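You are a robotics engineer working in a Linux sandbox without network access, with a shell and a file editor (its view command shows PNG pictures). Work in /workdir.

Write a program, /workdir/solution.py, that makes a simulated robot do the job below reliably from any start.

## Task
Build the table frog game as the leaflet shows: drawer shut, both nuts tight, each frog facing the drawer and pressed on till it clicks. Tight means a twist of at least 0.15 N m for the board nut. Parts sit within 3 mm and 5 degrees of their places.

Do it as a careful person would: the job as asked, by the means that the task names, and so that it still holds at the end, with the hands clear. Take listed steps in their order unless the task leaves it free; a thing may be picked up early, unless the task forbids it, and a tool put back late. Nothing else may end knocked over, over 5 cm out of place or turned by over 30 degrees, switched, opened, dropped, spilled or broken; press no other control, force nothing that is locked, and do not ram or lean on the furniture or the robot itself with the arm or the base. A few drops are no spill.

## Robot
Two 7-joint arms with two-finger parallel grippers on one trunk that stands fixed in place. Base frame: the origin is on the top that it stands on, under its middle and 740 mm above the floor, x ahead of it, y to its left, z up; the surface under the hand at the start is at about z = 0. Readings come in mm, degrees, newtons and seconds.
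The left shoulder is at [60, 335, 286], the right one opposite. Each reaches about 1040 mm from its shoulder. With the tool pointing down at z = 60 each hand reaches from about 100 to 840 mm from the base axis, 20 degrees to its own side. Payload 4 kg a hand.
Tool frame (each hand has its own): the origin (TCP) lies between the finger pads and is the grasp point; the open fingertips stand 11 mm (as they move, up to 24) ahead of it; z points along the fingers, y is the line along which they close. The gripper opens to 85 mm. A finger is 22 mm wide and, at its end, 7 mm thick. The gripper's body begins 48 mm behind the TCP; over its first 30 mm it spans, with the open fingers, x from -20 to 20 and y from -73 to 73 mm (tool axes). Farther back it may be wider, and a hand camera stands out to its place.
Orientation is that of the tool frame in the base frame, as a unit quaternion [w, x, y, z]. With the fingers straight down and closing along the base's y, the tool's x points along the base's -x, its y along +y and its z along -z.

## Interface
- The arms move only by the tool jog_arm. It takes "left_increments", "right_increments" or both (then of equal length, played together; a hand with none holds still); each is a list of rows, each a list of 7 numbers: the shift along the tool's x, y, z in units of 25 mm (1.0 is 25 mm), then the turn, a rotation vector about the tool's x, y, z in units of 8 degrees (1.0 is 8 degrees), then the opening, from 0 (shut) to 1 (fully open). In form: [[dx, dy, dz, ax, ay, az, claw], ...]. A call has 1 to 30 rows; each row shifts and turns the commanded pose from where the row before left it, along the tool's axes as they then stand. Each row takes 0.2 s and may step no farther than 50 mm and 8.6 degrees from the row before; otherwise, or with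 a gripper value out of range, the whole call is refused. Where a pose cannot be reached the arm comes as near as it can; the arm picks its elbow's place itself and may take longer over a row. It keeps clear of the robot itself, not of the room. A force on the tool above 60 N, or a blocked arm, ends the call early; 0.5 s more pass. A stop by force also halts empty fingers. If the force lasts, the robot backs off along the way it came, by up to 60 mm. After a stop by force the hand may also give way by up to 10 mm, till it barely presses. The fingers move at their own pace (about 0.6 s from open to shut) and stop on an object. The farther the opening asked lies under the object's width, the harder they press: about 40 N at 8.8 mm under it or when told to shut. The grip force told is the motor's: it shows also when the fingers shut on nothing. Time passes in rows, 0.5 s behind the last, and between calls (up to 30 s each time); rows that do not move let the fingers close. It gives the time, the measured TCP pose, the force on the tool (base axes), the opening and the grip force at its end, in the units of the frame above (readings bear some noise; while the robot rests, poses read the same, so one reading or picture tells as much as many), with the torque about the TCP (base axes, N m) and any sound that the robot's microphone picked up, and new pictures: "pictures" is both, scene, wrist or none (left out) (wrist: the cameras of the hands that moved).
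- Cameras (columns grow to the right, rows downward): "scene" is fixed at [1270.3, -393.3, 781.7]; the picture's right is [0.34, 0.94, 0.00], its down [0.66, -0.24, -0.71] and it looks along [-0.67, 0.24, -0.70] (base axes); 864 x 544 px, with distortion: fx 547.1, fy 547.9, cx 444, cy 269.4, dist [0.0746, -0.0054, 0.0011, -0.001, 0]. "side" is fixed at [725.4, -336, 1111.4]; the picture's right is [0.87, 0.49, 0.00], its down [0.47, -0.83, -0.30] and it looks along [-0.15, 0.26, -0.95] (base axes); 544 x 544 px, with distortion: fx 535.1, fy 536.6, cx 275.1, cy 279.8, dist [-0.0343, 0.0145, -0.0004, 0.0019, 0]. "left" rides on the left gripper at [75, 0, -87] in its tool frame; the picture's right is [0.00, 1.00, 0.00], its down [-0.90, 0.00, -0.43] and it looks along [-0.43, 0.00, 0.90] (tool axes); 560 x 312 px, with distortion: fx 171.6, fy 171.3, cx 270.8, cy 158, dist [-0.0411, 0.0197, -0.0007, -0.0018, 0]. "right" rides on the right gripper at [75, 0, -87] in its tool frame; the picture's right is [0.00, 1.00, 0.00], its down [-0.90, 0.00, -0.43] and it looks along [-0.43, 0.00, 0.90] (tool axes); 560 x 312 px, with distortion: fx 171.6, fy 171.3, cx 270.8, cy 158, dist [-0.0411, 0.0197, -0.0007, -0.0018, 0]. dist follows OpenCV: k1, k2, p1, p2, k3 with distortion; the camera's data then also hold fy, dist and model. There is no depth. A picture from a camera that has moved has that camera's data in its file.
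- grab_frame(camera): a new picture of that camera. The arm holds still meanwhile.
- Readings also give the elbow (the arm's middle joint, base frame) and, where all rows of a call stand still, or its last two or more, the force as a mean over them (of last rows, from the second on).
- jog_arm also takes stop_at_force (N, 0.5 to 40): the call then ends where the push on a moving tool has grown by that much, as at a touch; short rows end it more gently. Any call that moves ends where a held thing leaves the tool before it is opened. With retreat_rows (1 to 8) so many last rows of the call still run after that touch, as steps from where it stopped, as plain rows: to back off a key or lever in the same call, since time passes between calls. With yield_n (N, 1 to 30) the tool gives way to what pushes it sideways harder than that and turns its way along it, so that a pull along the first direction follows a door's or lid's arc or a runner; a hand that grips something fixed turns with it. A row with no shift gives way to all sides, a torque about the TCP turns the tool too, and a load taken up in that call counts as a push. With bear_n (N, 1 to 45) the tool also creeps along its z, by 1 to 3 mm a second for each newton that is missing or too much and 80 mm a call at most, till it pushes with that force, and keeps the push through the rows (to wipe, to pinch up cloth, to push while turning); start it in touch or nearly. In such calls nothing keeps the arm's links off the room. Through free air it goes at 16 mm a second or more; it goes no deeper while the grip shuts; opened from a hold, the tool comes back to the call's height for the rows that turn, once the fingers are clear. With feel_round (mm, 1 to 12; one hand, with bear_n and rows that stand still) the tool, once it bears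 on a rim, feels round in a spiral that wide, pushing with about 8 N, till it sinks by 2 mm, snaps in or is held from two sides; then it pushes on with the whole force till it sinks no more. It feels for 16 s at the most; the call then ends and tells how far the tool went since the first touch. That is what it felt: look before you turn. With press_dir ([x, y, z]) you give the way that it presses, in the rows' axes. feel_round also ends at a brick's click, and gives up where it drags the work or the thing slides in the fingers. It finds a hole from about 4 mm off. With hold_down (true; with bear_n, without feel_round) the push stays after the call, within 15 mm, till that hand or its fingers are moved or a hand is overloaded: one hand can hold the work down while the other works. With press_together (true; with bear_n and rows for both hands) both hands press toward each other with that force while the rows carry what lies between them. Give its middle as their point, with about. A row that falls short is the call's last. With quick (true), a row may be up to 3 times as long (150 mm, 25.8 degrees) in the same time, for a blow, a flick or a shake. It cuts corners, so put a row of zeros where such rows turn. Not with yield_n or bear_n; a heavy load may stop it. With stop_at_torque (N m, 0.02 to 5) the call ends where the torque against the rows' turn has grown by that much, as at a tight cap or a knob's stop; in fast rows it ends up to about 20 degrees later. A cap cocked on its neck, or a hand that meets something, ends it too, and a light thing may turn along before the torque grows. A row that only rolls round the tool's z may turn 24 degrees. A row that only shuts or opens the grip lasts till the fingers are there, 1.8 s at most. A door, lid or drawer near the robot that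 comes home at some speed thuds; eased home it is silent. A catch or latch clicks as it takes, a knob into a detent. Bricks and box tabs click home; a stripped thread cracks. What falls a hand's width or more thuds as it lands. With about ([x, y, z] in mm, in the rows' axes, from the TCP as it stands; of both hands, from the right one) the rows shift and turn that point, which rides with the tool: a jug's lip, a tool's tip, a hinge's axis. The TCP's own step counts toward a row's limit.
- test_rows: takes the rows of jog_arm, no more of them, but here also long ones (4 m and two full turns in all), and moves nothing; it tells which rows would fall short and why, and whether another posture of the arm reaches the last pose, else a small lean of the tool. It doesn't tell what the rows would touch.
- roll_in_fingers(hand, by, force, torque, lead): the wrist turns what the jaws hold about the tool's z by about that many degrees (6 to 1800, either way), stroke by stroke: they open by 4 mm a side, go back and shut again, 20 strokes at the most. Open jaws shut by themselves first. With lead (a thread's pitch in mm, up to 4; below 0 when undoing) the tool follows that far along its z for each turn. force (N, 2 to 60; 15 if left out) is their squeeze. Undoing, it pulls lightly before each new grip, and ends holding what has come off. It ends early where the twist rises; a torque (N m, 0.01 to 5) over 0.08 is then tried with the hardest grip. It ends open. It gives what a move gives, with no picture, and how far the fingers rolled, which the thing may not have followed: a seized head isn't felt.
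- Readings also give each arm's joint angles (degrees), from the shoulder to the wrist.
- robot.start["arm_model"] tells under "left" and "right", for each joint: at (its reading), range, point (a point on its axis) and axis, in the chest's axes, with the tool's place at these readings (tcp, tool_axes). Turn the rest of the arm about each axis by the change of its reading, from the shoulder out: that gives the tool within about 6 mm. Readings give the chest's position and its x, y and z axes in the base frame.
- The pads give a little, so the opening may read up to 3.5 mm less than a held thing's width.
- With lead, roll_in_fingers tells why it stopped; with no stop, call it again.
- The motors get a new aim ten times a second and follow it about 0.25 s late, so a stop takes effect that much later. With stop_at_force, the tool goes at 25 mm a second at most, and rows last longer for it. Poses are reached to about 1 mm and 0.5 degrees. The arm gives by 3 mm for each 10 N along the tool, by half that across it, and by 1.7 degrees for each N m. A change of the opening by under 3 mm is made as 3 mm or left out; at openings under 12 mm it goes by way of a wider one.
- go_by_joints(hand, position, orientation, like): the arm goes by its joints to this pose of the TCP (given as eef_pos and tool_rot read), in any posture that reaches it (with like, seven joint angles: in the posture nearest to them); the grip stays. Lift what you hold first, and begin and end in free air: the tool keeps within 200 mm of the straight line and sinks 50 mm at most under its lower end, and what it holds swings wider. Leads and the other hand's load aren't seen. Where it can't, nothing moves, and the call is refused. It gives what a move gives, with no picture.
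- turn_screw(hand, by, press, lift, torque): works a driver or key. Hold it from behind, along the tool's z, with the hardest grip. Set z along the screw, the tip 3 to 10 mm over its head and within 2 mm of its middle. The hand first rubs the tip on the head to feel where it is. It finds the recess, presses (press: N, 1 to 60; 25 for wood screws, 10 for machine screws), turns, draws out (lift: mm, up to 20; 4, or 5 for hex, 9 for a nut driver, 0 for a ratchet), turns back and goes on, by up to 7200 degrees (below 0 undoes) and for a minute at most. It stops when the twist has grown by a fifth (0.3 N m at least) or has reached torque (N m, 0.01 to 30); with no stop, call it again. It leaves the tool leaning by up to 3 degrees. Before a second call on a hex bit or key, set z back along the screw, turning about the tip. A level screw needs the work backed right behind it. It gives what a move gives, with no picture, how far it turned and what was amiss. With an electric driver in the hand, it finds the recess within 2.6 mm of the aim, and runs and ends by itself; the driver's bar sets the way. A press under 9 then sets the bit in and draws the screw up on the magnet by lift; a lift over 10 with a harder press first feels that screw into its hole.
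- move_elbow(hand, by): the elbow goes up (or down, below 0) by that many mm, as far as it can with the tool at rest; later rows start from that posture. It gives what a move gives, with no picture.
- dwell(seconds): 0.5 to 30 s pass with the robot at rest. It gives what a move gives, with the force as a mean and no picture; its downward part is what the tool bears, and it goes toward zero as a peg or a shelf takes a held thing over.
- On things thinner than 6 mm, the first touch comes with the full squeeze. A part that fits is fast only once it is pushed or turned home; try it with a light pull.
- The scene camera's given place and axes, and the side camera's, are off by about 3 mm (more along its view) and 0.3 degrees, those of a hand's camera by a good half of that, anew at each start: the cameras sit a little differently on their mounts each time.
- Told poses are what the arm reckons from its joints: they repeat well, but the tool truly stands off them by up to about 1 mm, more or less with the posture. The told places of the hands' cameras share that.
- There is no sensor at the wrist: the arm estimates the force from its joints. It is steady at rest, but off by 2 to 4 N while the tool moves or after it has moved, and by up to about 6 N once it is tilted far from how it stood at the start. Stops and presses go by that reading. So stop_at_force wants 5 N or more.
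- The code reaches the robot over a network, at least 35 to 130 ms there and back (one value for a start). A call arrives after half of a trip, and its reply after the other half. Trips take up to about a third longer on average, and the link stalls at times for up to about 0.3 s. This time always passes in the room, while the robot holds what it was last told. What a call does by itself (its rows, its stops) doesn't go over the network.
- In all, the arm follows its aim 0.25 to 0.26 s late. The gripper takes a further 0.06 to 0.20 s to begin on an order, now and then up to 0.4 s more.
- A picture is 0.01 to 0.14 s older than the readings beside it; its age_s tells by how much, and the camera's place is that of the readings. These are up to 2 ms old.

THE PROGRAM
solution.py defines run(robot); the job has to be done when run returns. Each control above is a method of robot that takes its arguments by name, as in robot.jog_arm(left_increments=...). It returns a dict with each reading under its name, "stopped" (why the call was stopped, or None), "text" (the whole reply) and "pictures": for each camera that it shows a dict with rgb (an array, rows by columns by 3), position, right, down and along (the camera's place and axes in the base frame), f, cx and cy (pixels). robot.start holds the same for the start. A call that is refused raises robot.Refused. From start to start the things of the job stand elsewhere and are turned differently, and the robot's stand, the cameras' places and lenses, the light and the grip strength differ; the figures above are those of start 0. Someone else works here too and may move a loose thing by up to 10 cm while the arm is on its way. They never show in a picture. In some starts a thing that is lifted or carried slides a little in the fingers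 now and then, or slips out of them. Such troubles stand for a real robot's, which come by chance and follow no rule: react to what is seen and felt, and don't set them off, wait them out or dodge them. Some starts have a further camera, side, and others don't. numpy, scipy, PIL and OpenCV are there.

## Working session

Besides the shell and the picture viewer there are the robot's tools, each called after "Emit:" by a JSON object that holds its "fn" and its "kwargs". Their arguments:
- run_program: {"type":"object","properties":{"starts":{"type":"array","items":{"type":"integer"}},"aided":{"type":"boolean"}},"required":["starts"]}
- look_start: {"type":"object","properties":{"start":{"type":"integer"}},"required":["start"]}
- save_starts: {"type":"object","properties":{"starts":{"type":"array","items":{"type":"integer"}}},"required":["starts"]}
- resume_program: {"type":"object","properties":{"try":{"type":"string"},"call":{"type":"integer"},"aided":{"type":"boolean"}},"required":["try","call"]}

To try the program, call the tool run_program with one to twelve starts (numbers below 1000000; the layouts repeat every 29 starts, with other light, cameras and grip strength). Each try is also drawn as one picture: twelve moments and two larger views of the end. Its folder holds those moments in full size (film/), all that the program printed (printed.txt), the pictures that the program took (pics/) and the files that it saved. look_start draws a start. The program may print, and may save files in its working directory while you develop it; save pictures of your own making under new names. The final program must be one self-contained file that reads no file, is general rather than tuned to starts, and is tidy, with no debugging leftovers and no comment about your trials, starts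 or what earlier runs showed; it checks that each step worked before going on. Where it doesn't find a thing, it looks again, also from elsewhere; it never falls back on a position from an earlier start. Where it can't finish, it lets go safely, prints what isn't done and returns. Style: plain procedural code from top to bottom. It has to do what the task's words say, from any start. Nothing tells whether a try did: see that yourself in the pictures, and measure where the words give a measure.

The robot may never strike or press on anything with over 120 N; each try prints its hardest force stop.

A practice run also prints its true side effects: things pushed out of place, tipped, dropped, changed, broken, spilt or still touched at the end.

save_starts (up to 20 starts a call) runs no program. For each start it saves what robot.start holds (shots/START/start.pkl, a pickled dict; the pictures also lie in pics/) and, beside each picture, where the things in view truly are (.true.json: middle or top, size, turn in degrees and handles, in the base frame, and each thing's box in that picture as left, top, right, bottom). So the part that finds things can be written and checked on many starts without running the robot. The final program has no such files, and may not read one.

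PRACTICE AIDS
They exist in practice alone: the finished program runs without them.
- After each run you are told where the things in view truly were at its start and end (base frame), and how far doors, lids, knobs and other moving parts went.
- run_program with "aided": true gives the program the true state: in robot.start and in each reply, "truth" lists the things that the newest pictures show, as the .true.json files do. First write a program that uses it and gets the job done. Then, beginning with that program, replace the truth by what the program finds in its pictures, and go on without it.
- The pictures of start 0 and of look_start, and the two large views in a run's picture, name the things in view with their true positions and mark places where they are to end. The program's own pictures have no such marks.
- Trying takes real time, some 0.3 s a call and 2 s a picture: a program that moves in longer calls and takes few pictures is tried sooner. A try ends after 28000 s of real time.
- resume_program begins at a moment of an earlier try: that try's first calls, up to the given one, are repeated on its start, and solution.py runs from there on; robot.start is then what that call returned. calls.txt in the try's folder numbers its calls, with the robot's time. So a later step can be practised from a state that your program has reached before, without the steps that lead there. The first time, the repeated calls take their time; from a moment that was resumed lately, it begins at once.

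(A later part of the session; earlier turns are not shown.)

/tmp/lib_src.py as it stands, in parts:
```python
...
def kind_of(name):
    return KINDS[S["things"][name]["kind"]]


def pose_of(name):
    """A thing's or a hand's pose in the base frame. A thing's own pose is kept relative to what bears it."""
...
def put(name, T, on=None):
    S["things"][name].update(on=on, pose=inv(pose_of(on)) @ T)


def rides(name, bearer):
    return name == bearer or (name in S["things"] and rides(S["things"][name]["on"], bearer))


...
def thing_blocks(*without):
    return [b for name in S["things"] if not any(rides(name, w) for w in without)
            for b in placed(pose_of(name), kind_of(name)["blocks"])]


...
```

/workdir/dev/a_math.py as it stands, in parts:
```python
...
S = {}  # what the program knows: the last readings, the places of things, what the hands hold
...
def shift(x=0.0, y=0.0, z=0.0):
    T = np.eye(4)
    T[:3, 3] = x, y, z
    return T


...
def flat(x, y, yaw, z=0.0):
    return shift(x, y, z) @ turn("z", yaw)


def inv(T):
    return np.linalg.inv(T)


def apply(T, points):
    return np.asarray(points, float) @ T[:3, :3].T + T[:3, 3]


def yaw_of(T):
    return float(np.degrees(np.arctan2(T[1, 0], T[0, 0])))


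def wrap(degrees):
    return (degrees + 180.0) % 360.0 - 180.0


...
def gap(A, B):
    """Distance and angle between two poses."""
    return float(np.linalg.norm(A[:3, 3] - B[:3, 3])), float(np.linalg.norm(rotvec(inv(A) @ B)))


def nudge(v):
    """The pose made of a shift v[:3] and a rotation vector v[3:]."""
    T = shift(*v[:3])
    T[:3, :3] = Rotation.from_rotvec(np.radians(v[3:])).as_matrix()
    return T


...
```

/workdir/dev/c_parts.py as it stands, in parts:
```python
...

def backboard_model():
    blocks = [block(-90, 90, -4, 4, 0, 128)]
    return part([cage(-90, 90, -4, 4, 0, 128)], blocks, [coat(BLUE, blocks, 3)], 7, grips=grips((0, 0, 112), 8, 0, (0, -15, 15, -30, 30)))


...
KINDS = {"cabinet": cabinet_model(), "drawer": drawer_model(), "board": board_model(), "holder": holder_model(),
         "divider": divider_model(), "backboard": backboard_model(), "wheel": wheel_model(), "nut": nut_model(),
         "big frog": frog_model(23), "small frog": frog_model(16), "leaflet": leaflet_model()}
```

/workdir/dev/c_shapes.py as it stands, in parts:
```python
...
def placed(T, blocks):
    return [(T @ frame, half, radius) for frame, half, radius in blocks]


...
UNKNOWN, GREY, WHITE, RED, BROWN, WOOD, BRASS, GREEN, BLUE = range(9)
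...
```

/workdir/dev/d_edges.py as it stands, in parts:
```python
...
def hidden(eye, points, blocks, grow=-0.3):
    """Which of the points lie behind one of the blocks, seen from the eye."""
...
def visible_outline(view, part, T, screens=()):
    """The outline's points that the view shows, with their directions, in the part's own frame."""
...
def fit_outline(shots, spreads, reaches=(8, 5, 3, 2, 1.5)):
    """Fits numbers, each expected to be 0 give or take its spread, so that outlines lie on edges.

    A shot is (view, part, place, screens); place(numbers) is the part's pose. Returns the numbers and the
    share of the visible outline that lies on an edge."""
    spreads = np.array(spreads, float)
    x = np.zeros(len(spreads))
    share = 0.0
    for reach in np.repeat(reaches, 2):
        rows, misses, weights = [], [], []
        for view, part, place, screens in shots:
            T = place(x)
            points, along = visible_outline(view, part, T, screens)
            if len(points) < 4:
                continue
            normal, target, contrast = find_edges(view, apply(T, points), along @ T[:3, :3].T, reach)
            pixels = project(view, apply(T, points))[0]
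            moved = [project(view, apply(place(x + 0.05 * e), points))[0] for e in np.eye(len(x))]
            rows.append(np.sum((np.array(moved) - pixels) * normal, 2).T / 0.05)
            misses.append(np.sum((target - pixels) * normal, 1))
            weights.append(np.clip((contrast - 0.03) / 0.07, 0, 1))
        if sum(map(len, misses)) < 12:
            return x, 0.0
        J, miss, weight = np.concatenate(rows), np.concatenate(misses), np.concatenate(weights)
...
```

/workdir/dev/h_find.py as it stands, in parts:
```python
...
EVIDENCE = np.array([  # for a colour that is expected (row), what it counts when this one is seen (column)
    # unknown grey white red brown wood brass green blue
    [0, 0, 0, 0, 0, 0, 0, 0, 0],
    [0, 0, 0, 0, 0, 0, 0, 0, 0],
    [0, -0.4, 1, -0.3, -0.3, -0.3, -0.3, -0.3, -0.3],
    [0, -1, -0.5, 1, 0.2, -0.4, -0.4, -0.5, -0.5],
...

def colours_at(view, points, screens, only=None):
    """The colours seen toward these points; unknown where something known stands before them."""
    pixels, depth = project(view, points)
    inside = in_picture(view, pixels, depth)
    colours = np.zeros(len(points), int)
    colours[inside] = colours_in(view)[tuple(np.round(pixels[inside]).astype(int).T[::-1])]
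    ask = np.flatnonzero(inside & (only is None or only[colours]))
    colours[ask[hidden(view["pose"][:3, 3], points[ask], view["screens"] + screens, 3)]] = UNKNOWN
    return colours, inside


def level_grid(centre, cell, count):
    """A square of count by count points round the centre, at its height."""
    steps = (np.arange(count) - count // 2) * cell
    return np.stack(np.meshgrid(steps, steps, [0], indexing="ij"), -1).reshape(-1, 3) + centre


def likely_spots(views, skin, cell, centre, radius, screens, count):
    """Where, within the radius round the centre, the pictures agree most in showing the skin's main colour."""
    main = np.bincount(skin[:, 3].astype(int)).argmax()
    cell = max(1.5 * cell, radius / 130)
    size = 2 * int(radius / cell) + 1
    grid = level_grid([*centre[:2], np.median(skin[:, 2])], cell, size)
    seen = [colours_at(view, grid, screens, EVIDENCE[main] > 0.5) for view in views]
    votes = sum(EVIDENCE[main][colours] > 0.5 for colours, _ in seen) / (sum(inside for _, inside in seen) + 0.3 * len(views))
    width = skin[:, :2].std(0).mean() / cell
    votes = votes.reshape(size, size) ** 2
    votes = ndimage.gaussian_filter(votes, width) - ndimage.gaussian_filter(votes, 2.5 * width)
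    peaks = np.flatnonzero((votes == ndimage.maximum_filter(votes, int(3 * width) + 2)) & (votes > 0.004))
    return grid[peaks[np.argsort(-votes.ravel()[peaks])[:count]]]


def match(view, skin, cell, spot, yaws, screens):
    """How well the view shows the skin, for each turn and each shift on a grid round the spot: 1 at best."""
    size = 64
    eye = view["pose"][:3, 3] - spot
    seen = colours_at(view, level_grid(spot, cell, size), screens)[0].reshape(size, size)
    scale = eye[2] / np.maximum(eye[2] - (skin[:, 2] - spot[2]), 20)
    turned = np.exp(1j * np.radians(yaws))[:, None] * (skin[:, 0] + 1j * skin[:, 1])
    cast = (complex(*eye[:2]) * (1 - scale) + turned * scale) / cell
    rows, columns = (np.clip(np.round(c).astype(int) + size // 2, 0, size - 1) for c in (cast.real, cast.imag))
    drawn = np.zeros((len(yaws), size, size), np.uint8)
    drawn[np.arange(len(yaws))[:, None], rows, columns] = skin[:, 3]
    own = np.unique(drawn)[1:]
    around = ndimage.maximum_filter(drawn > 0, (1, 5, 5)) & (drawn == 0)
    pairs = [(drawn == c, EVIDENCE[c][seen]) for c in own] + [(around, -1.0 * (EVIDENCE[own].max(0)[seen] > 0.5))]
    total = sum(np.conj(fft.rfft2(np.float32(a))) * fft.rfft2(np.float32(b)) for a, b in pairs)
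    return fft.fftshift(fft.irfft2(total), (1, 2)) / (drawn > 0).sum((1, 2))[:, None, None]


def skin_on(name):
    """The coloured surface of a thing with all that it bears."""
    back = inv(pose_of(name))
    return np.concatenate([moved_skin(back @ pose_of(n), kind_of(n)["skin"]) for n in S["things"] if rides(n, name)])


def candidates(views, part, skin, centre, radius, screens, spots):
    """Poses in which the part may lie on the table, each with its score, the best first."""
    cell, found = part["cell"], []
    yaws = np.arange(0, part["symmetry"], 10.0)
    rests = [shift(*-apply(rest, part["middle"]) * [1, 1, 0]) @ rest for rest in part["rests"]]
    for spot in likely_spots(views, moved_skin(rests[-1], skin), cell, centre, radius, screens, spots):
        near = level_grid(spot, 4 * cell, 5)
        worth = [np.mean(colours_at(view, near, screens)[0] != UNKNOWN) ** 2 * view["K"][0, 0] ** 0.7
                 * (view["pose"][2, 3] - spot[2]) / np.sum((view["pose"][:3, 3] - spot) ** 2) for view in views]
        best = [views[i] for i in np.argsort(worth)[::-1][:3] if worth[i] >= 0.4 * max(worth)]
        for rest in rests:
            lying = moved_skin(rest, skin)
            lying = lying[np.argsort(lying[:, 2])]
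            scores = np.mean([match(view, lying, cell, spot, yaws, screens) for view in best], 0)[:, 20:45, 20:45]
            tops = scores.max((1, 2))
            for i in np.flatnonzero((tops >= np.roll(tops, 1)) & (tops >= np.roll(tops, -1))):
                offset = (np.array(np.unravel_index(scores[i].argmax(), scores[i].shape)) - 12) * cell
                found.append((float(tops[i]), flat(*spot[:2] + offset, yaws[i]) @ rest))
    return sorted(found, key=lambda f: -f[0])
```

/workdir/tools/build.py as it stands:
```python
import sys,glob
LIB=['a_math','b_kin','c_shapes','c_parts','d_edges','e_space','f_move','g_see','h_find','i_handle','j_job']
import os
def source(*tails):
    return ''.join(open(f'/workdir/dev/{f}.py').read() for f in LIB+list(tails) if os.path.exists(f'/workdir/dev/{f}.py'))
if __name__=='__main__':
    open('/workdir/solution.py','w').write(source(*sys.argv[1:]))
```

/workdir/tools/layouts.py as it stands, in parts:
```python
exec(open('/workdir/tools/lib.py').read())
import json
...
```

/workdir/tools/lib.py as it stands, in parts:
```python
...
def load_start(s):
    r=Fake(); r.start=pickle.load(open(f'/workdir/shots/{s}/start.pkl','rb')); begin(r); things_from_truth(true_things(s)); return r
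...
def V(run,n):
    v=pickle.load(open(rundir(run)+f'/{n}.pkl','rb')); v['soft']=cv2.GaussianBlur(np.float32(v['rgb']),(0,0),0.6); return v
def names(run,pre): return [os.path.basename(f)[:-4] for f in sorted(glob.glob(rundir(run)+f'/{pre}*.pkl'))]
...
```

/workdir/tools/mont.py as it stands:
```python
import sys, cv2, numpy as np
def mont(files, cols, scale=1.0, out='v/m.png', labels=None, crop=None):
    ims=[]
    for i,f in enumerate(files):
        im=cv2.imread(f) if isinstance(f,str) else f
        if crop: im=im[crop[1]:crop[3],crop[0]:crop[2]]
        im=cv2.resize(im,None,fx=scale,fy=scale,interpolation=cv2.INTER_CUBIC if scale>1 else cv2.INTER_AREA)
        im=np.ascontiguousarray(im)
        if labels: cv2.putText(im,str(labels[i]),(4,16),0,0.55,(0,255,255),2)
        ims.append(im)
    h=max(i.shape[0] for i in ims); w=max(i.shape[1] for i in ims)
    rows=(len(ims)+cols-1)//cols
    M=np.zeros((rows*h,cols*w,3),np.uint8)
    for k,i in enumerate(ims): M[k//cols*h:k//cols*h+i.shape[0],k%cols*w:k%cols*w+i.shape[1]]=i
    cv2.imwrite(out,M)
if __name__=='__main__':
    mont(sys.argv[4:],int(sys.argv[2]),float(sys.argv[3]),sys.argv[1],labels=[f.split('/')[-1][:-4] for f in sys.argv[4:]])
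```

View /workdir/v/m.png

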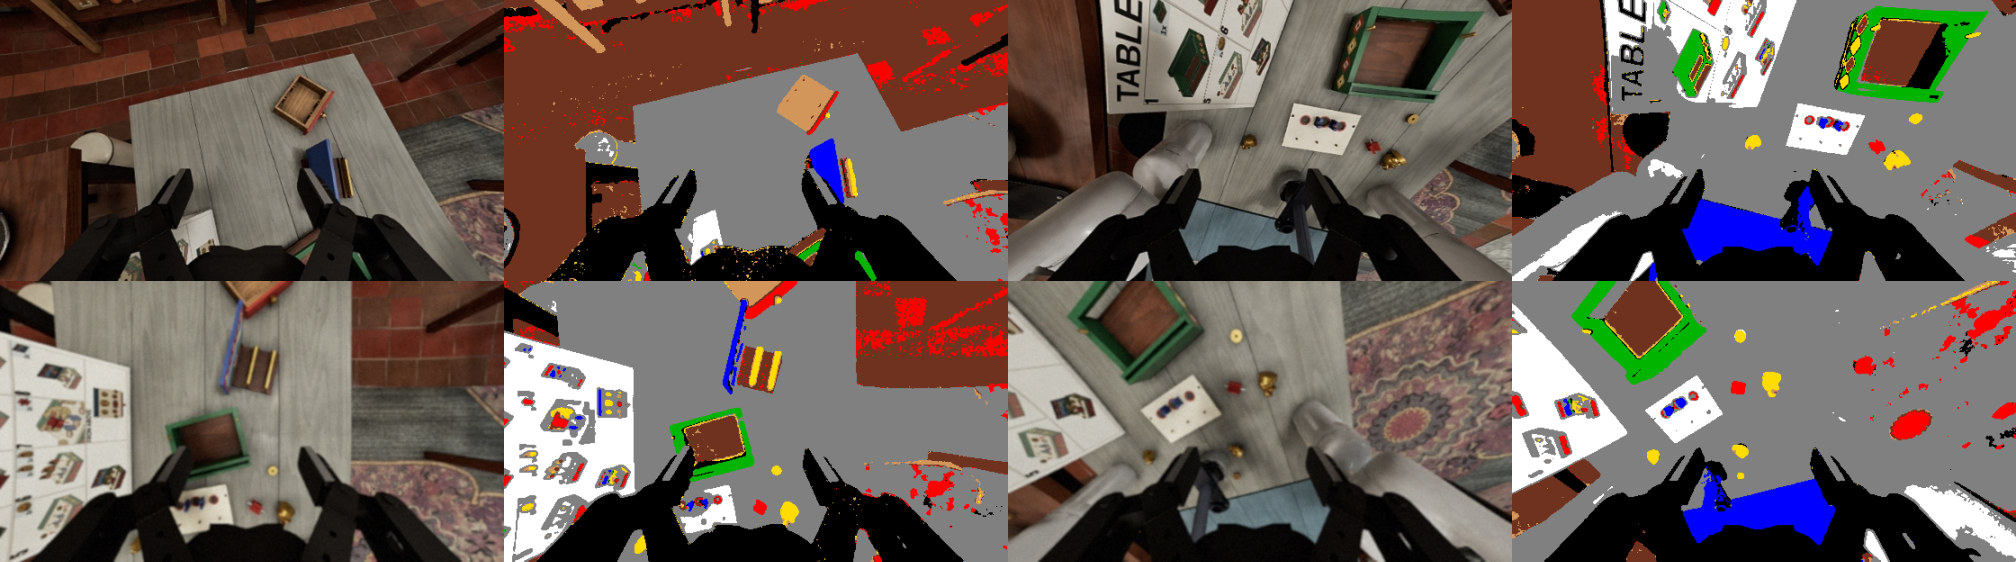

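```bash
cd /workdir && python3 - <<'EOF'
s=open('dev/h_find.py').read()
s=s.replace('''def colours_at(view, points, screens, only=None):''','''def colours_at(view, points, screens, only=np.arange(9) > 0):''')
s=s.replace('ask = np.flatnonzero(inside & (only is None or only[colours]))','ask = np.flatnonzero(only[colours])')
i=s.index('def likely_spots'); j=s.index('def match')
s=s[:i]+'''def likely_spots(views, skin, cell, centre, radius, screens, count):
    """Where, within the radius round the centre, the pictures agree in showing the skin's main colour amid grey."""
    main = np.argmax(np.bincount(skin[:, 3].astype(int), minlength=9) * np.where(np.arange(9) == BROWN, 0.01, 1))
    cell = max(1.5 * cell, radius / 130)
    size = 2 * int(radius / cell) + 1
    grid = level_grid([*centre[:2], np.median(skin[skin[:, 3] == main, 2])], cell, size)
    colours, inside = map(np.array, zip(*(colours_at(view, grid, screens, EVIDENCE[main] > 0.5) for view in views)))
    votes, grey = ((seen.sum(0) / (inside.sum(0) + 0.3 * len(views))).reshape(size, size) ** 2
                   for seen in (EVIDENCE[main][colours] > 0.5, colours == GREY))
    width = skin[:, :2].std(0).mean() / cell
    votes = ndimage.gaussian_filter(votes, width) - ndimage.gaussian_filter(votes, 2.5 * width)
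    votes *= 0.02 + ndimage.gaussian_filter(grey, 2.5 * width)
    peaks = np.flatnonzero((votes == ndimage.maximum_filter(votes, int(3 * width) + 2)) & (votes > 1e-4))
    return grid[peaks[np.argsort(-votes.ravel()[peaks])[:count]]]


def best_views(views, spot, cell, screens):
    """The few views that show the spot largest, most from above and least hidden."""
    near = level_grid(spot, 4 * cell, 5)
    worth = [np.mean(colours_at(view, near, screens)[0] != UNKNOWN) ** 2 * view["K"][0, 0] ** 0.7
             * (view["pose"][2, 3] - spot[2]) / np.sum((view["pose"][:3, 3] - spot) ** 2) for view in views]
    return [views[i] for i in np.argsort(worth)[::-1][:3] if worth[i] >= 0.4 * max(worth)]


'''+s[j:]
s=s.replace("[(around, -1.0 * (EVIDENCE[own].max(0)[seen] > 0.5))]","[(around, -0.5 * (seen > GREY) - 0.5 * (EVIDENCE[own].max(0)[seen] > 0.5))]")
i=s.index('        near = level_grid(spot, 4 * cell, 5)\n        worth'); j=s.index('        for rest in rests:')
s=s[:i]+'        best = best_views(views, spot, cell, screens)\n'+s[j:]
s=s.replace("found.append((float(tops[i]), flat(*spot[:2] + offset, yaws[i]) @ rest))","found.append((float(tops[i]), flat(*spot[:2] + offset, yaws[i]) @ rest, best))")
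s=s.replace('"""Poses in which the part may lie on the table, each with its score, the best first."""','"""Poses in which the part may lie on the table, each with its score and its best views, the best first."""')
s+='''

def on_table(part, T):
    """The nearest pose in which the part rests on the table."""
    rest = max(part["rests"], key=lambda rest: rest[2, :3] @ T[2, :3])
    frame = T @ inv(rest)
    return flat(*frame[:2, 3], yaw_of(frame)) @ rest


def refine(views, part, T, spreads, screens, reaches=(8, 5, 3, 2, 1.5)):
    """Fits a pose by shifts and turns along the base's axes; returns it and the share of the outline that is found."""
    middle = shift(*apply(T, part["middle"]))
    rest = inv(middle) @ T
    x, share = fit_outline([(view, part, lambda x: middle @ nudge(x) @ rest, screens) for view in views], spreads, reaches)
    return middle @ nudge(x) @ rest, share


def refine_on_table(views, part, T, screens, reaches=(8, 5, 3, 2, 1.5)):
    T = on_table(part, T)
    rocking = 0.15 if T[2, 2] > 0.9 else 2.5
    return refine(views, part, T, [6, 6, 0.6, rocking, rocking, 6 if part["symmetry"] > 10 else 0.01], screens, reaches)


def search(name, views, centre, radius, spots=4):
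    """The pose in which the views show a thing on the table, near the centre, and how well they do; or None."""
    part, screens, fits = kind_of(name), thing_blocks(name), []
    found = candidates(views, part, skin_on(name), centre, radius, screens, spots)
    screens += [b for n in S["things"] if n != name and rides(n, name) for b in placed(pose_of(n), kind_of(n)["blocks"])][:0]
    for score, T, best in found[:6]:
        if score > max(0.1, found[0][0] - 0.2):
            T, share = refine_on_table(best, part, T, screens, (5, 3, 2, 1.5) if part["cell"] > 3 else (3, 2, 1.5))
            fits.append((score + share, score, share, T))
    return sorted(fits, key=lambda f: -f[0])
'''
open('dev/h_find.py','w').write(s)
s=open('dev/d_edges.py').read()
old=s[s.index('    for reach in np.repeat(reaches, 2):'):s.index('            normal, target, contrast')]
new='''    for i, reach in enumerate(np.repeat(reaches, 2)):
        if i % 2 == 0:
            outlines = [visible_outline(view, part, place(x), screens) for view, part, place, screens in shots]
        rows, misses, weights = [], [], []
        for (view, _, place, _), (points, along) in zip(shots, outlines):
            if len(points) < 4:
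                continue
            T = place(x)
'''
s=s.replace(old,new)
open('dev/d_edges.py','w').write(s)
EOF
cat > /tmp/t7.py <<'EOF'
exec(open('/workdir/tools/lib.py').read())
run=sys.argv[1]
for s in map(int,sys.argv[2:]):
    load_start(s%29); tr=S['things']; S['things']={}
    vs=[V(run+'_%d'%s,n) for n in names(run+'_%d'%s,'sv') if 'side' not in n]
    out=[]; t0=time.time()
    for name in ('leaflet','cabinet','holder','drawer','board','wheel','big frog','small frog 1','small frog 2','nut 1','nut 2'):
        kind=name.rstrip(' 12'); part=KINDS[kind]
        S['things'][name]={'kind':kind,'on':None,'pose':shift(0,0,-999)}
        if kind=='holder':
            for n,y in (('divider 1',-50),('divider 2',0),('backboard',50)): S['things'][n]={'kind':n.rstrip(' 12'),'on':'holder','pose':shift(0,y,10)}
        f=search(name,vs,np.array([450,0]),750,5)
        if not f: out.append(name+' NONE'); continue
        T=f[0][3]; put(name,T); c=apply(T,part['middle'])
        n=min(tr,key=lambda n:np.linalg.norm(c[:2]-tr[n]['pose'][:2,3])+50*(tr[n]['kind']!=kind)); d=np.linalg.norm(c[:2]-tr[n]['pose'][:2,3])
        a=wrap((yaw_of(T)-yaw_of(tr[n]['pose']))*360/part['symmetry'])*part['symmetry']/360
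        alt=[g for g in f if max(gap(g[3],T)[0]/15,gap(g[3],T)[1]/15*(kind!='nut'))>1]
        out.append('%s%s %.2f+%.2f(%.2f) d%.0f a%.0f'%(name[:5],'' if tr[n]['kind']==kind else '!!!',f[0][1],f[0][2],f[0][0]-alt[0][0] if alt else 9,d,a)+(' L' if T[2,2]<.9 else '' ))
    print(s,'%.0fs'%(time.time()-t0),' | '.join(out))
EOF
python3 /tmp/t7.py 9 0 2 6 9 13 17 22 24
```

```text
0 6s leafl 0.21+0.32(0.02) d229 a-124 | cabin 0.37+0.86(0.65) d1 a0 | holde!!! 0.50+0.09(0.00) d334 a-14 | drawe 0.57+0.83(0.44) d3 a-0 | board 0.42+0.73(0.67) d0 a-0 | wheel 0.64+0.63(0.38) d2 a-1 | big f 0.63+0.62(0.24) d1 a-4 L | small 0.70+0.71(0.20) d1 a-4 L | small 0.52+0.69(0.10) d0 a-1 L | nut 1 0.35+0.98(0.63) d0 a2 | nut 2!!! 0.25+0.46(0.04) d48 a2
2 6s leafl 0.18+0.48(9.00) d11 a0 | cabin 0.38+0.68(0.57) d6 a-1 | holde!!! 0.41+0.18(0.02) d156 a61 | drawe 0.67+0.45(0.11) d6 a4 | board 0.49+0.60(9.00) d4 a0 | wheel 0.50+0.57(0.36) d4 a-1 | big f 0.61+0.54(0.19) d3 a-1 L | small 0.59+0.67(0.29) d2 a-0 L | small 0.44+0.62(0.01) d4 a-75 L | nut 1 0.27+0.81(0.42) d2 a-1 | nut 2 0.21+0.76(0.31) d3 a-5
6 6s leafl 0.15+0.51(0.33) d88 a180 | cabin 0.34+0.45(0.22) d4 a-3 | holde 0.36+0.56(0.34) d2 a-0 | drawe 0.81+0.87(9.00) d3 a0 | board 0.48+0.71(9.00) d1 a-0 | wheel 0.69+0.73(9.00) d1 a1 | big f 0.64+0.64(0.21) d2 a-1 L | small 0.75+0.69(0.25) d1 a-3 L | small 0.53+0.66(0.21) d2 a7 L | nut 1!!! 0.59+0.55(9.00) d83 a3 | nut 2 0.35+0.98(0.26) d0 a3
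9 6s leafl 0.25+0.86(9.00) d16 a-1 | cabin 0.36+0.38(0.11) d8 a4 | holde!!! 0.63+0.09(0.03) d239 a-140 | drawe 0.40+0.68(0.25) d2 a0 | board 0.62+0.80(9.00) d2 a-0 | wheel 0.69+0.64(0.32) d2 a-0 | big f 0.64+0.60(0.27) d2 a-0 L | small 0.70+0.66(0.14) d1 a-1 L | small 0.67+0.55(0.20) d3 a1 L | nut 1 0.53+0.73(0.00) d2 a0 | nut 2 0.55+0.71(0.50) d4 a1
13 6s leafl 0.24+0.39(9.00) d32 a5 | cabin 0.33+0.63(0.14) d1 a-1 | holde!!! 0.62+0.16(0.11) d259 a-109 | drawe 0.70+0.68(9.00) d2 a-0 | board 0.53+0.55(9.00) d4 a0 | wheel 0.81+0.81(0.59) d5 a1 | big f 0.41+0.48(0.03) d5 a-14 | small 0.54+0.63(0.18) d4 a-3 L | small 0.54+0.62(0.03) d3 a-0 L | nut 1 0.54+0.78(0.11) d4 a1 | nut 2 0.47+0.74(0.27) d2 a-2
17 6s leafl 0.31+0.43(0.43) d13 a-0 | cabin 0.39+0.71(0.50) d1 a0 | holde!!! 0.25+0.11(0.06) d298 a-8 | drawe 0.68+0.58(0.33) d10 a0 | board 0.52+0.72(9.00) d2 a-0 | wheel 0.54+0.58(0.30) d3 a-1 | big f 0.67+0.58(0.18) d1 a-2 L | small 0.72+0.67(0.21) d1 a-1 L | small!!! 0.32+0.31(0.01) d70 a147 | nut 1 0.44+0.81(0.32) d0 a-2 | nut 2 0.26+0.67(0.03) d2 a4
22 5s leafl 0.17+0.38(0.10) d229 a-121 | cabin 0.49+0.55(0.21) d3 a-1 | holde!!! 0.39+0.24(0.03) d399 a106 | drawe 0.74+0.54(9.00) d7 a-0 | board 0.56+0.65(9.00) d4 a0 | wheel 0.71+0.62(0.39) d6 a1 | big f 0.72+0.49(0.02) d7 a157 | small 0.68+0.54(0.03) d3 a-5 L | small 0.67+0.53(0.03) d7 a-4 L | nut 1 0.62+0.95(9.00) d3 a-1 | nut 2 0.30+0.53(0.31) d9 a-2
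24 6s leafl 0.32+0.31(9.00) d24 a1 | cabin 0.48+0.47(9.00) d6 a-0 | holde!!! 0.31+0.12(0.04) d236 a-73 | drawe 0.75+0.73(9.00) d1 a-0 | board 0.46+0.63(9.00) d1 a1 | wheel 0.57+0.54(0.39) d2 a1 | big f!!! 0.31+0.24(0.03) d60 a-143 L | small 0.61+0.57(0.11) d0 a-1 L | small!!! 0.35+0.41(0.00) d24 a-51 L | nut 1!!! 0.56+0.51(9.00) d15 a3 | nut 2!!! 0.32+0.45(0.14) d47 a4
```

```bash
cd /workdir; wc -l dev/*.py tools/*.py; cat dev/a_math.py dev/b_kin.py dev/c_shapes.py
```

```text
   78 dev/a_math.py
   93 dev/b_kin.py
  137 dev/c_parts.py
  116 dev/c_shapes.py
  140 dev/d_edges.py
  200 dev/e_space.py
   87 dev/f_move.py
   61 dev/g_see.py
  150 dev/h_find.py
   26 dev/t0.py
   21 dev/t1.py
   21 dev/x_dbg.py
    7 tools/build.py
   31 tools/cam.py
   27 tools/layouts.py
   34 tools/lib.py
   43 tools/meas.py
   17 tools/mont.py
    8 tools/show.py
 1297 total
import cv2
import numpy as np
from scipy import fft, ndimage
from scipy.sparse.csgraph import dijkstra
from scipy.spatial.transform import Rotation

HANDS = ("left", "right")
UP = np.array([0.0, 0.0, 1.0])
S = {}  # what the program knows: the last readings, the places of things, what the hands hold


# ---------------------------------------------------------------- poses (4 x 4, mm and degrees)

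def unit(v):
    v = np.asarray(v, float)
    return v / np.maximum(np.linalg.norm(v, axis=-1, keepdims=True), 1e-9)


def shift(x=0.0, y=0.0, z=0.0):
    T = np.eye(4)
    T[:3, 3] = x, y, z
    return T


def turn(axis, degrees):
    T = np.eye(4)
    axis = np.eye(3)["xyz".index(axis)] if isinstance(axis, str) else unit(axis)
    T[:3, :3] = Rotation.from_rotvec(axis * np.radians(degrees)).as_matrix()
    return T


def flat(x, y, yaw, z=0.0):
    return shift(x, y, z) @ turn("z", yaw)


def inv(T):
    return np.linalg.inv(T)


def apply(T, points):
    return np.asarray(points, float) @ T[:3, :3].T + T[:3, 3]


def yaw_of(T):
    return float(np.degrees(np.arctan2(T[1, 0], T[0, 0])))


def wrap(degrees):
    return (degrees + 180.0) % 360.0 - 180.0


def rotvec(T):
    return np.degrees(Rotation.from_matrix(T[:3, :3]).as_rotvec())


def gap(A, B):
    """Distance and angle between two poses."""
    return float(np.linalg.norm(A[:3, 3] - B[:3, 3])), float(np.linalg.norm(rotvec(inv(A) @ B)))


def nudge(v):
    """The pose made of a shift v[:3] and a rotation vector v[3:]."""
    T = shift(*v[:3])
    T[:3, :3] = Rotation.from_rotvec(np.radians(v[3:])).as_matrix()
    return T


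def blend(A, B, share):
    T = A @ nudge([0, 0, 0, *(rotvec(inv(A) @ B) * share)])
    T[:3, 3] = A[:3, 3] + (B[:3, 3] - A[:3, 3]) * share
    return T


def raised(T, height):
    return shift(0, 0, height) @ T


DOWN = turn("y", 180)  # fingers down, closing along y, the camera toward -x


# ---------------------------------------------------------------- the arms

def read_arm(model, chest):
    """Joint points and axes of an arm at zero angles, in the base frame."""
    points = np.array(model["point"] + [model["tcp"]], float)
    axes = unit(model["axis"] + model["tool_axes"])
    for i, angle in enumerate(model["at"]):
        R = turn(axes[i], -angle)[:3, :3]
        points[i + 1:] = (points[i + 1:] - points[i]) @ R.T + points[i]
        axes[i + 1:] = axes[i + 1:] @ R.T
    return {"points": points + chest, "axes": np.round(axes[:7]), "tool": np.round(axes[7:]).T,
            "range": np.array(model["range"], float)}


def spin(axis, radians):
    K = np.cross(np.eye(3), axis)
    return np.eye(3) + np.sin(radians)[:, None, None] * K + (1 - np.cos(radians))[:, None, None] * (K @ K)


def forward(hand, Q):
    """For each row of joint angles: the joints' points, their axes and the tool's pose."""
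    arm = S["arm"][hand]
    Q = np.radians(np.atleast_2d(Q))
    R = np.tile(np.eye(3), (len(Q), 1, 1))
    points, axes = [np.tile(arm["points"][0], (len(Q), 1))], []
    for i in range(7):
        axes.append(R @ arm["axes"][i])
        R = R @ spin(arm["axes"][i], Q[:, i])
        points.append(points[-1] + R @ (arm["points"][i + 1] - arm["points"][i]))
    T = np.tile(np.eye(4), (len(Q), 1, 1))
    T[:, :3, :3], T[:, :3, 3] = R @ arm["tool"], points[-1]
    return np.stack(points, 1), np.stack(axes, 1), T


def follow(hand, Q, T, rounds=4):
    """Moves each row of joint angles, by as little as will do, to its tool pose; tells which arrived."""
    Q = np.array(np.atleast_2d(Q), float)
    for i in range(rounds + 1):
        points, axes, now = forward(hand, Q)
        miss = np.concatenate([(T[..., :3, 3] - now[:, :3, 3]) / 300, Rotation.from_matrix(
            T[..., :3, :3] @ now[:, :3, :3].transpose(0, 2, 1)).as_rotvec()], 1)
        if i < rounds:
            J = np.concatenate([np.cross(axes, points[:, 7:] - points[:, :7]) / 300, axes], 2)
            step = J @ np.linalg.solve(J.transpose(0, 2, 1) @ J + 1e-4 * np.eye(6), miss[..., None])
            Q += np.clip(np.degrees(step[..., 0]), -25, 25)
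    return Q, np.linalg.norm(miss, axis=1) < 0.003


def joint_room(hand, Q):
    """Degrees left to the nearest joint limit; a stretched elbow counts as a limit."""
    low, high = S["arm"][hand]["range"].T
    return np.minimum(Q - low - [0, 0, 0, 6, 0, 0, 0], high - Q).min(-1)


def zyz(R, flip):
    first = np.arctan2(flip * R[:, 1, 2], flip * R[:, 0, 2])
    last = np.arctan2(flip * R[:, 2, 1], -flip * R[:, 2, 0])
    return np.degrees(np.stack([first, flip * np.arccos(np.clip(R[:, 2, 2], -1, 1)), last], 1))


def postures(hand, poses, swivels=(0, -15, 15, -30, 30, -50, 50, -70, 70)):
    """Postures that reach the tool poses, as the poses' indices and the joint angles."""
    arm = S["arm"][hand]
    poses = np.reshape(poses, (-1, 4, 4))
    shoulder = arm["points"][1]
    upper, fore, tool = np.diff(arm["points"][[1, 3, 5, 7], 2])
    reach = poses[:, :3, 3] - tool * poses[:, :3, 2] - shoulder
    far = np.linalg.norm(reach, axis=1)
    index = np.repeat(np.flatnonzero((far < upper + fore - 1) & (far > 230)), len(swivels))
    if not len(index):
        return index, np.zeros((0, 7))
    swivel = np.radians(np.resize(swivels, len(index)))[:, None]
    reach, far = reach[index], far[index, None]
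    n = reach / far
    u = unit(UP - n * n[:, 2:])
    along = (far ** 2 + upper ** 2 - fore ** 2) / (2 * far)
    elbow = along * n + np.sqrt(upper ** 2 - along ** 2) * (np.cos(swivel) * u + np.sin(swivel) * np.cross(n, u))
    z1, z2 = unit(elbow), unit(reach - elbow)
    y = unit(np.cross(z1, z2))
    bend = np.degrees(np.arccos(np.sum(z1 * z2, 1)))[:, None]
    wrist = np.stack([np.cross(y, z2), y, z2], 1) @ poses[index, :3, :3] @ arm["tool"].T
    Q = np.concatenate([np.hstack([zyz(np.stack([np.cross(y, z1), y, z1], 2), a), bend, zyz(wrist, b)])
                        for a in (1, -1) for b in (1, -1)]) * arm["axes"].sum(1)
    index = np.tile(index, 4)
    keep = joint_room(hand, Q) > 0
    if not keep.any():
        return index[keep], Q[keep]
    index = index[keep]
    Q, arrived = follow(hand, Q[keep], poses[index], 3)
    keep = arrived & (joint_room(hand, Q) > 2)
    return index[keep], Q[keep]


# ---------------------------------------------------------------- shapes

def block(x0, x1, y0, y1, z0, z1, radius=0.0):
    """A solid, as its frame, its half sizes and the radius by which it is padded all round."""
    return shift((x0 + x1) / 2, (y0 + y1) / 2, (z0 + z1) / 2), np.abs([x1 - x0, y1 - y0, z1 - z0]) / 2, radius


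def rod(a, b, radius):
    way = np.subtract(b, a)
    frame = shift(*np.add(a, b) / 2) @ turn("z", np.degrees(np.arctan2(way[1], way[0])))
    frame = frame @ turn("y", np.degrees(np.arctan2(np.hypot(*way[:2]), way[2])))
    return frame, np.array([0, 0, np.linalg.norm(way) / 2]), radius


def placed(T, blocks):
    return [(T @ frame, half, radius) for frame, half, radius in blocks]


def line(a, b, radius=0.0, pitch=4.0):
    """Outline rows (point, direction, facing, radius) along an edge or, with a radius, a rod's two sides."""
    a, b = np.array(a, float), np.array(b, float)
    count = max(2, int(np.linalg.norm(b - a) / pitch))
    points = a + (b - a) * ((np.arange(count) + 0.5) / count)[:, None]
    return np.array([[*p, *unit(b - a), 0, 0, 0, r] for p in points for r in {radius, -radius}])


def ring(x, y, z, radius, count=24, facing=None):
    """Outline rows round a level circle; facing: (outward, upward) of the side from which it shows."""
    angle = np.arange(count) * 2 * np.pi / count
    c, s, one = np.cos(angle), np.sin(angle), np.ones(count)
    out, upward = facing or (0, 0)
    return np.column_stack([x + radius * c, y + radius * s, z * one, -s, c, 0 * one,
                            out * c, out * s, upward * one, 0 * one])


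def loop(x0, x1, y0, y1, z, pitch=4.0):
    corners = [(x0, y0, z), (x1, y0, z), (x1, y1, z), (x0, y1, z)]
    return np.concatenate([line(corners[i - 1], corners[i], pitch=pitch) for i in range(4)])


def uprights(x0, x1, y0, y1, z0, z1, pitch=4.0):
    return np.concatenate([line((x, y, z0), (x, y, z1), pitch=pitch) for x in (x0, x1) for y in (y0, y1)])


def cage(x0, x1, y0, y1, z0, z1, pitch=4.0):
    return np.concatenate([loop(x0, x1, y0, y1, z0, pitch), loop(x0, x1, y0, y1, z1, pitch),
                           uprights(x0, x1, y0, y1, z0, z1, pitch)])


def moved_outline(T, rows):
    return np.column_stack([apply(T, rows[:, :3]), rows[:, 3:6] @ T[:3, :3].T, rows[:, 6:9] @ T[:3, :3].T, rows[:, 9]])


def fingertip(opening):
    """How far the fingertips stand ahead of the TCP."""
    return float(np.sqrt(57.5 ** 2 - (opening / 2 - 5.7) ** 2) - 33)


def link(a, b, half_width, radius):
    """A bar of a finger's linkage, between two (y, z) points of the tool's frame."""
    way = np.subtract(b, a)
    frame = shift(0, *np.add(a, b) / 2) @ turn("x", np.degrees(np.arctan2(way[1], way[0])))
    return frame, np.array([half_width - radius, np.linalg.norm(way) / 2, 0]), radius


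def finger_blocks(opening):
    """Both fingers in the tool's frame: the pads and their linkages."""
    y, tip = opening / 2, fingertip(opening)
    swing = np.arccos((y - 5.7) / 57.5) - np.radians(49.9)
    knuckle = 30.6 + 31.5 * np.cos(swing) + 4.1 * np.sin(swing), -83.5 + 31.5 * np.sin(swing) - 4.1 * np.cos(swing)
    finger = [block(-11, 11, y, y + 7.5, tip - 38, tip), link((y + 7.5, tip - 42), (y + 25.5, tip - 51), 14, 6),
              link((y + 25.5, tip - 51), knuckle, 14, 6), link(knuckle, (30.6, -83.5), 14, 7),
              link((13.2, -77.5), (y + 7.5, tip - 44.5), 19.5, 6)]
    return finger + placed(turn("z", 180), finger)


def hand_blocks(opening):
    """The hand in the tool's frame: fingers, palm, body, the boxes on both sides of it and the wrist."""
    return finger_blocks(opening) + [
        block(-20, 20, -28, 28, -100, -48), rod((0, 0, -125), (0, 0, -310), 42), block(-52, -30, -21, 21, -124, -81),
        block(30, 94, -15, 15, -120, -84), block(30, 82, -45, 45, -175, -138)]


UNKNOWN, GREY, WHITE, RED, BROWN, WOOD, BRASS, GREEN, BLUE = range(9)


def painted(colour, points):
    return np.column_stack([points, np.full(len(points), colour)])


def coat(colour, blocks, pitch):
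    """Points (x, y, z, colour) all over the blocks' faces."""
    points = []
    for frame, half, _ in blocks:
        grid = np.stack(np.meshgrid(*(np.linspace(-1, 1, int(2 * h / pitch) + 2) for h in half)), -1).reshape(-1, 3)
        points.append(apply(frame, grid[np.abs(grid).max(1) == 1] * half))
    return painted(colour, np.concatenate(points))


def coat_round(colour, shape, pitch, drum=False):
    """Points (x, y, z, colour) all over the image of the unit ball, or of the unit drum, under a 4 x 4 map."""
    size = np.linalg.norm(shape[:3, :3], axis=0).max()
    points = unit(coat(colour, [block(-size, size, -size, size, -size, size)], pitch * 1.3)[:, :3])
    if drum:
        points /= np.maximum(np.hypot(points[:, 0], points[:, 1]), np.abs(points[:, 2]))[:, None]
    return painted(colour, apply(shape, points))


def moved_skin(T, skin):
    return np.column_stack([apply(T, skin[:, :3]), skin[:, 3]])


def egg(x, y, z, a, b, c, tilt=0.0):
    return shift(x, y, z) @ turn("x", tilt) @ np.diag([a, b, c, 1.0])
```

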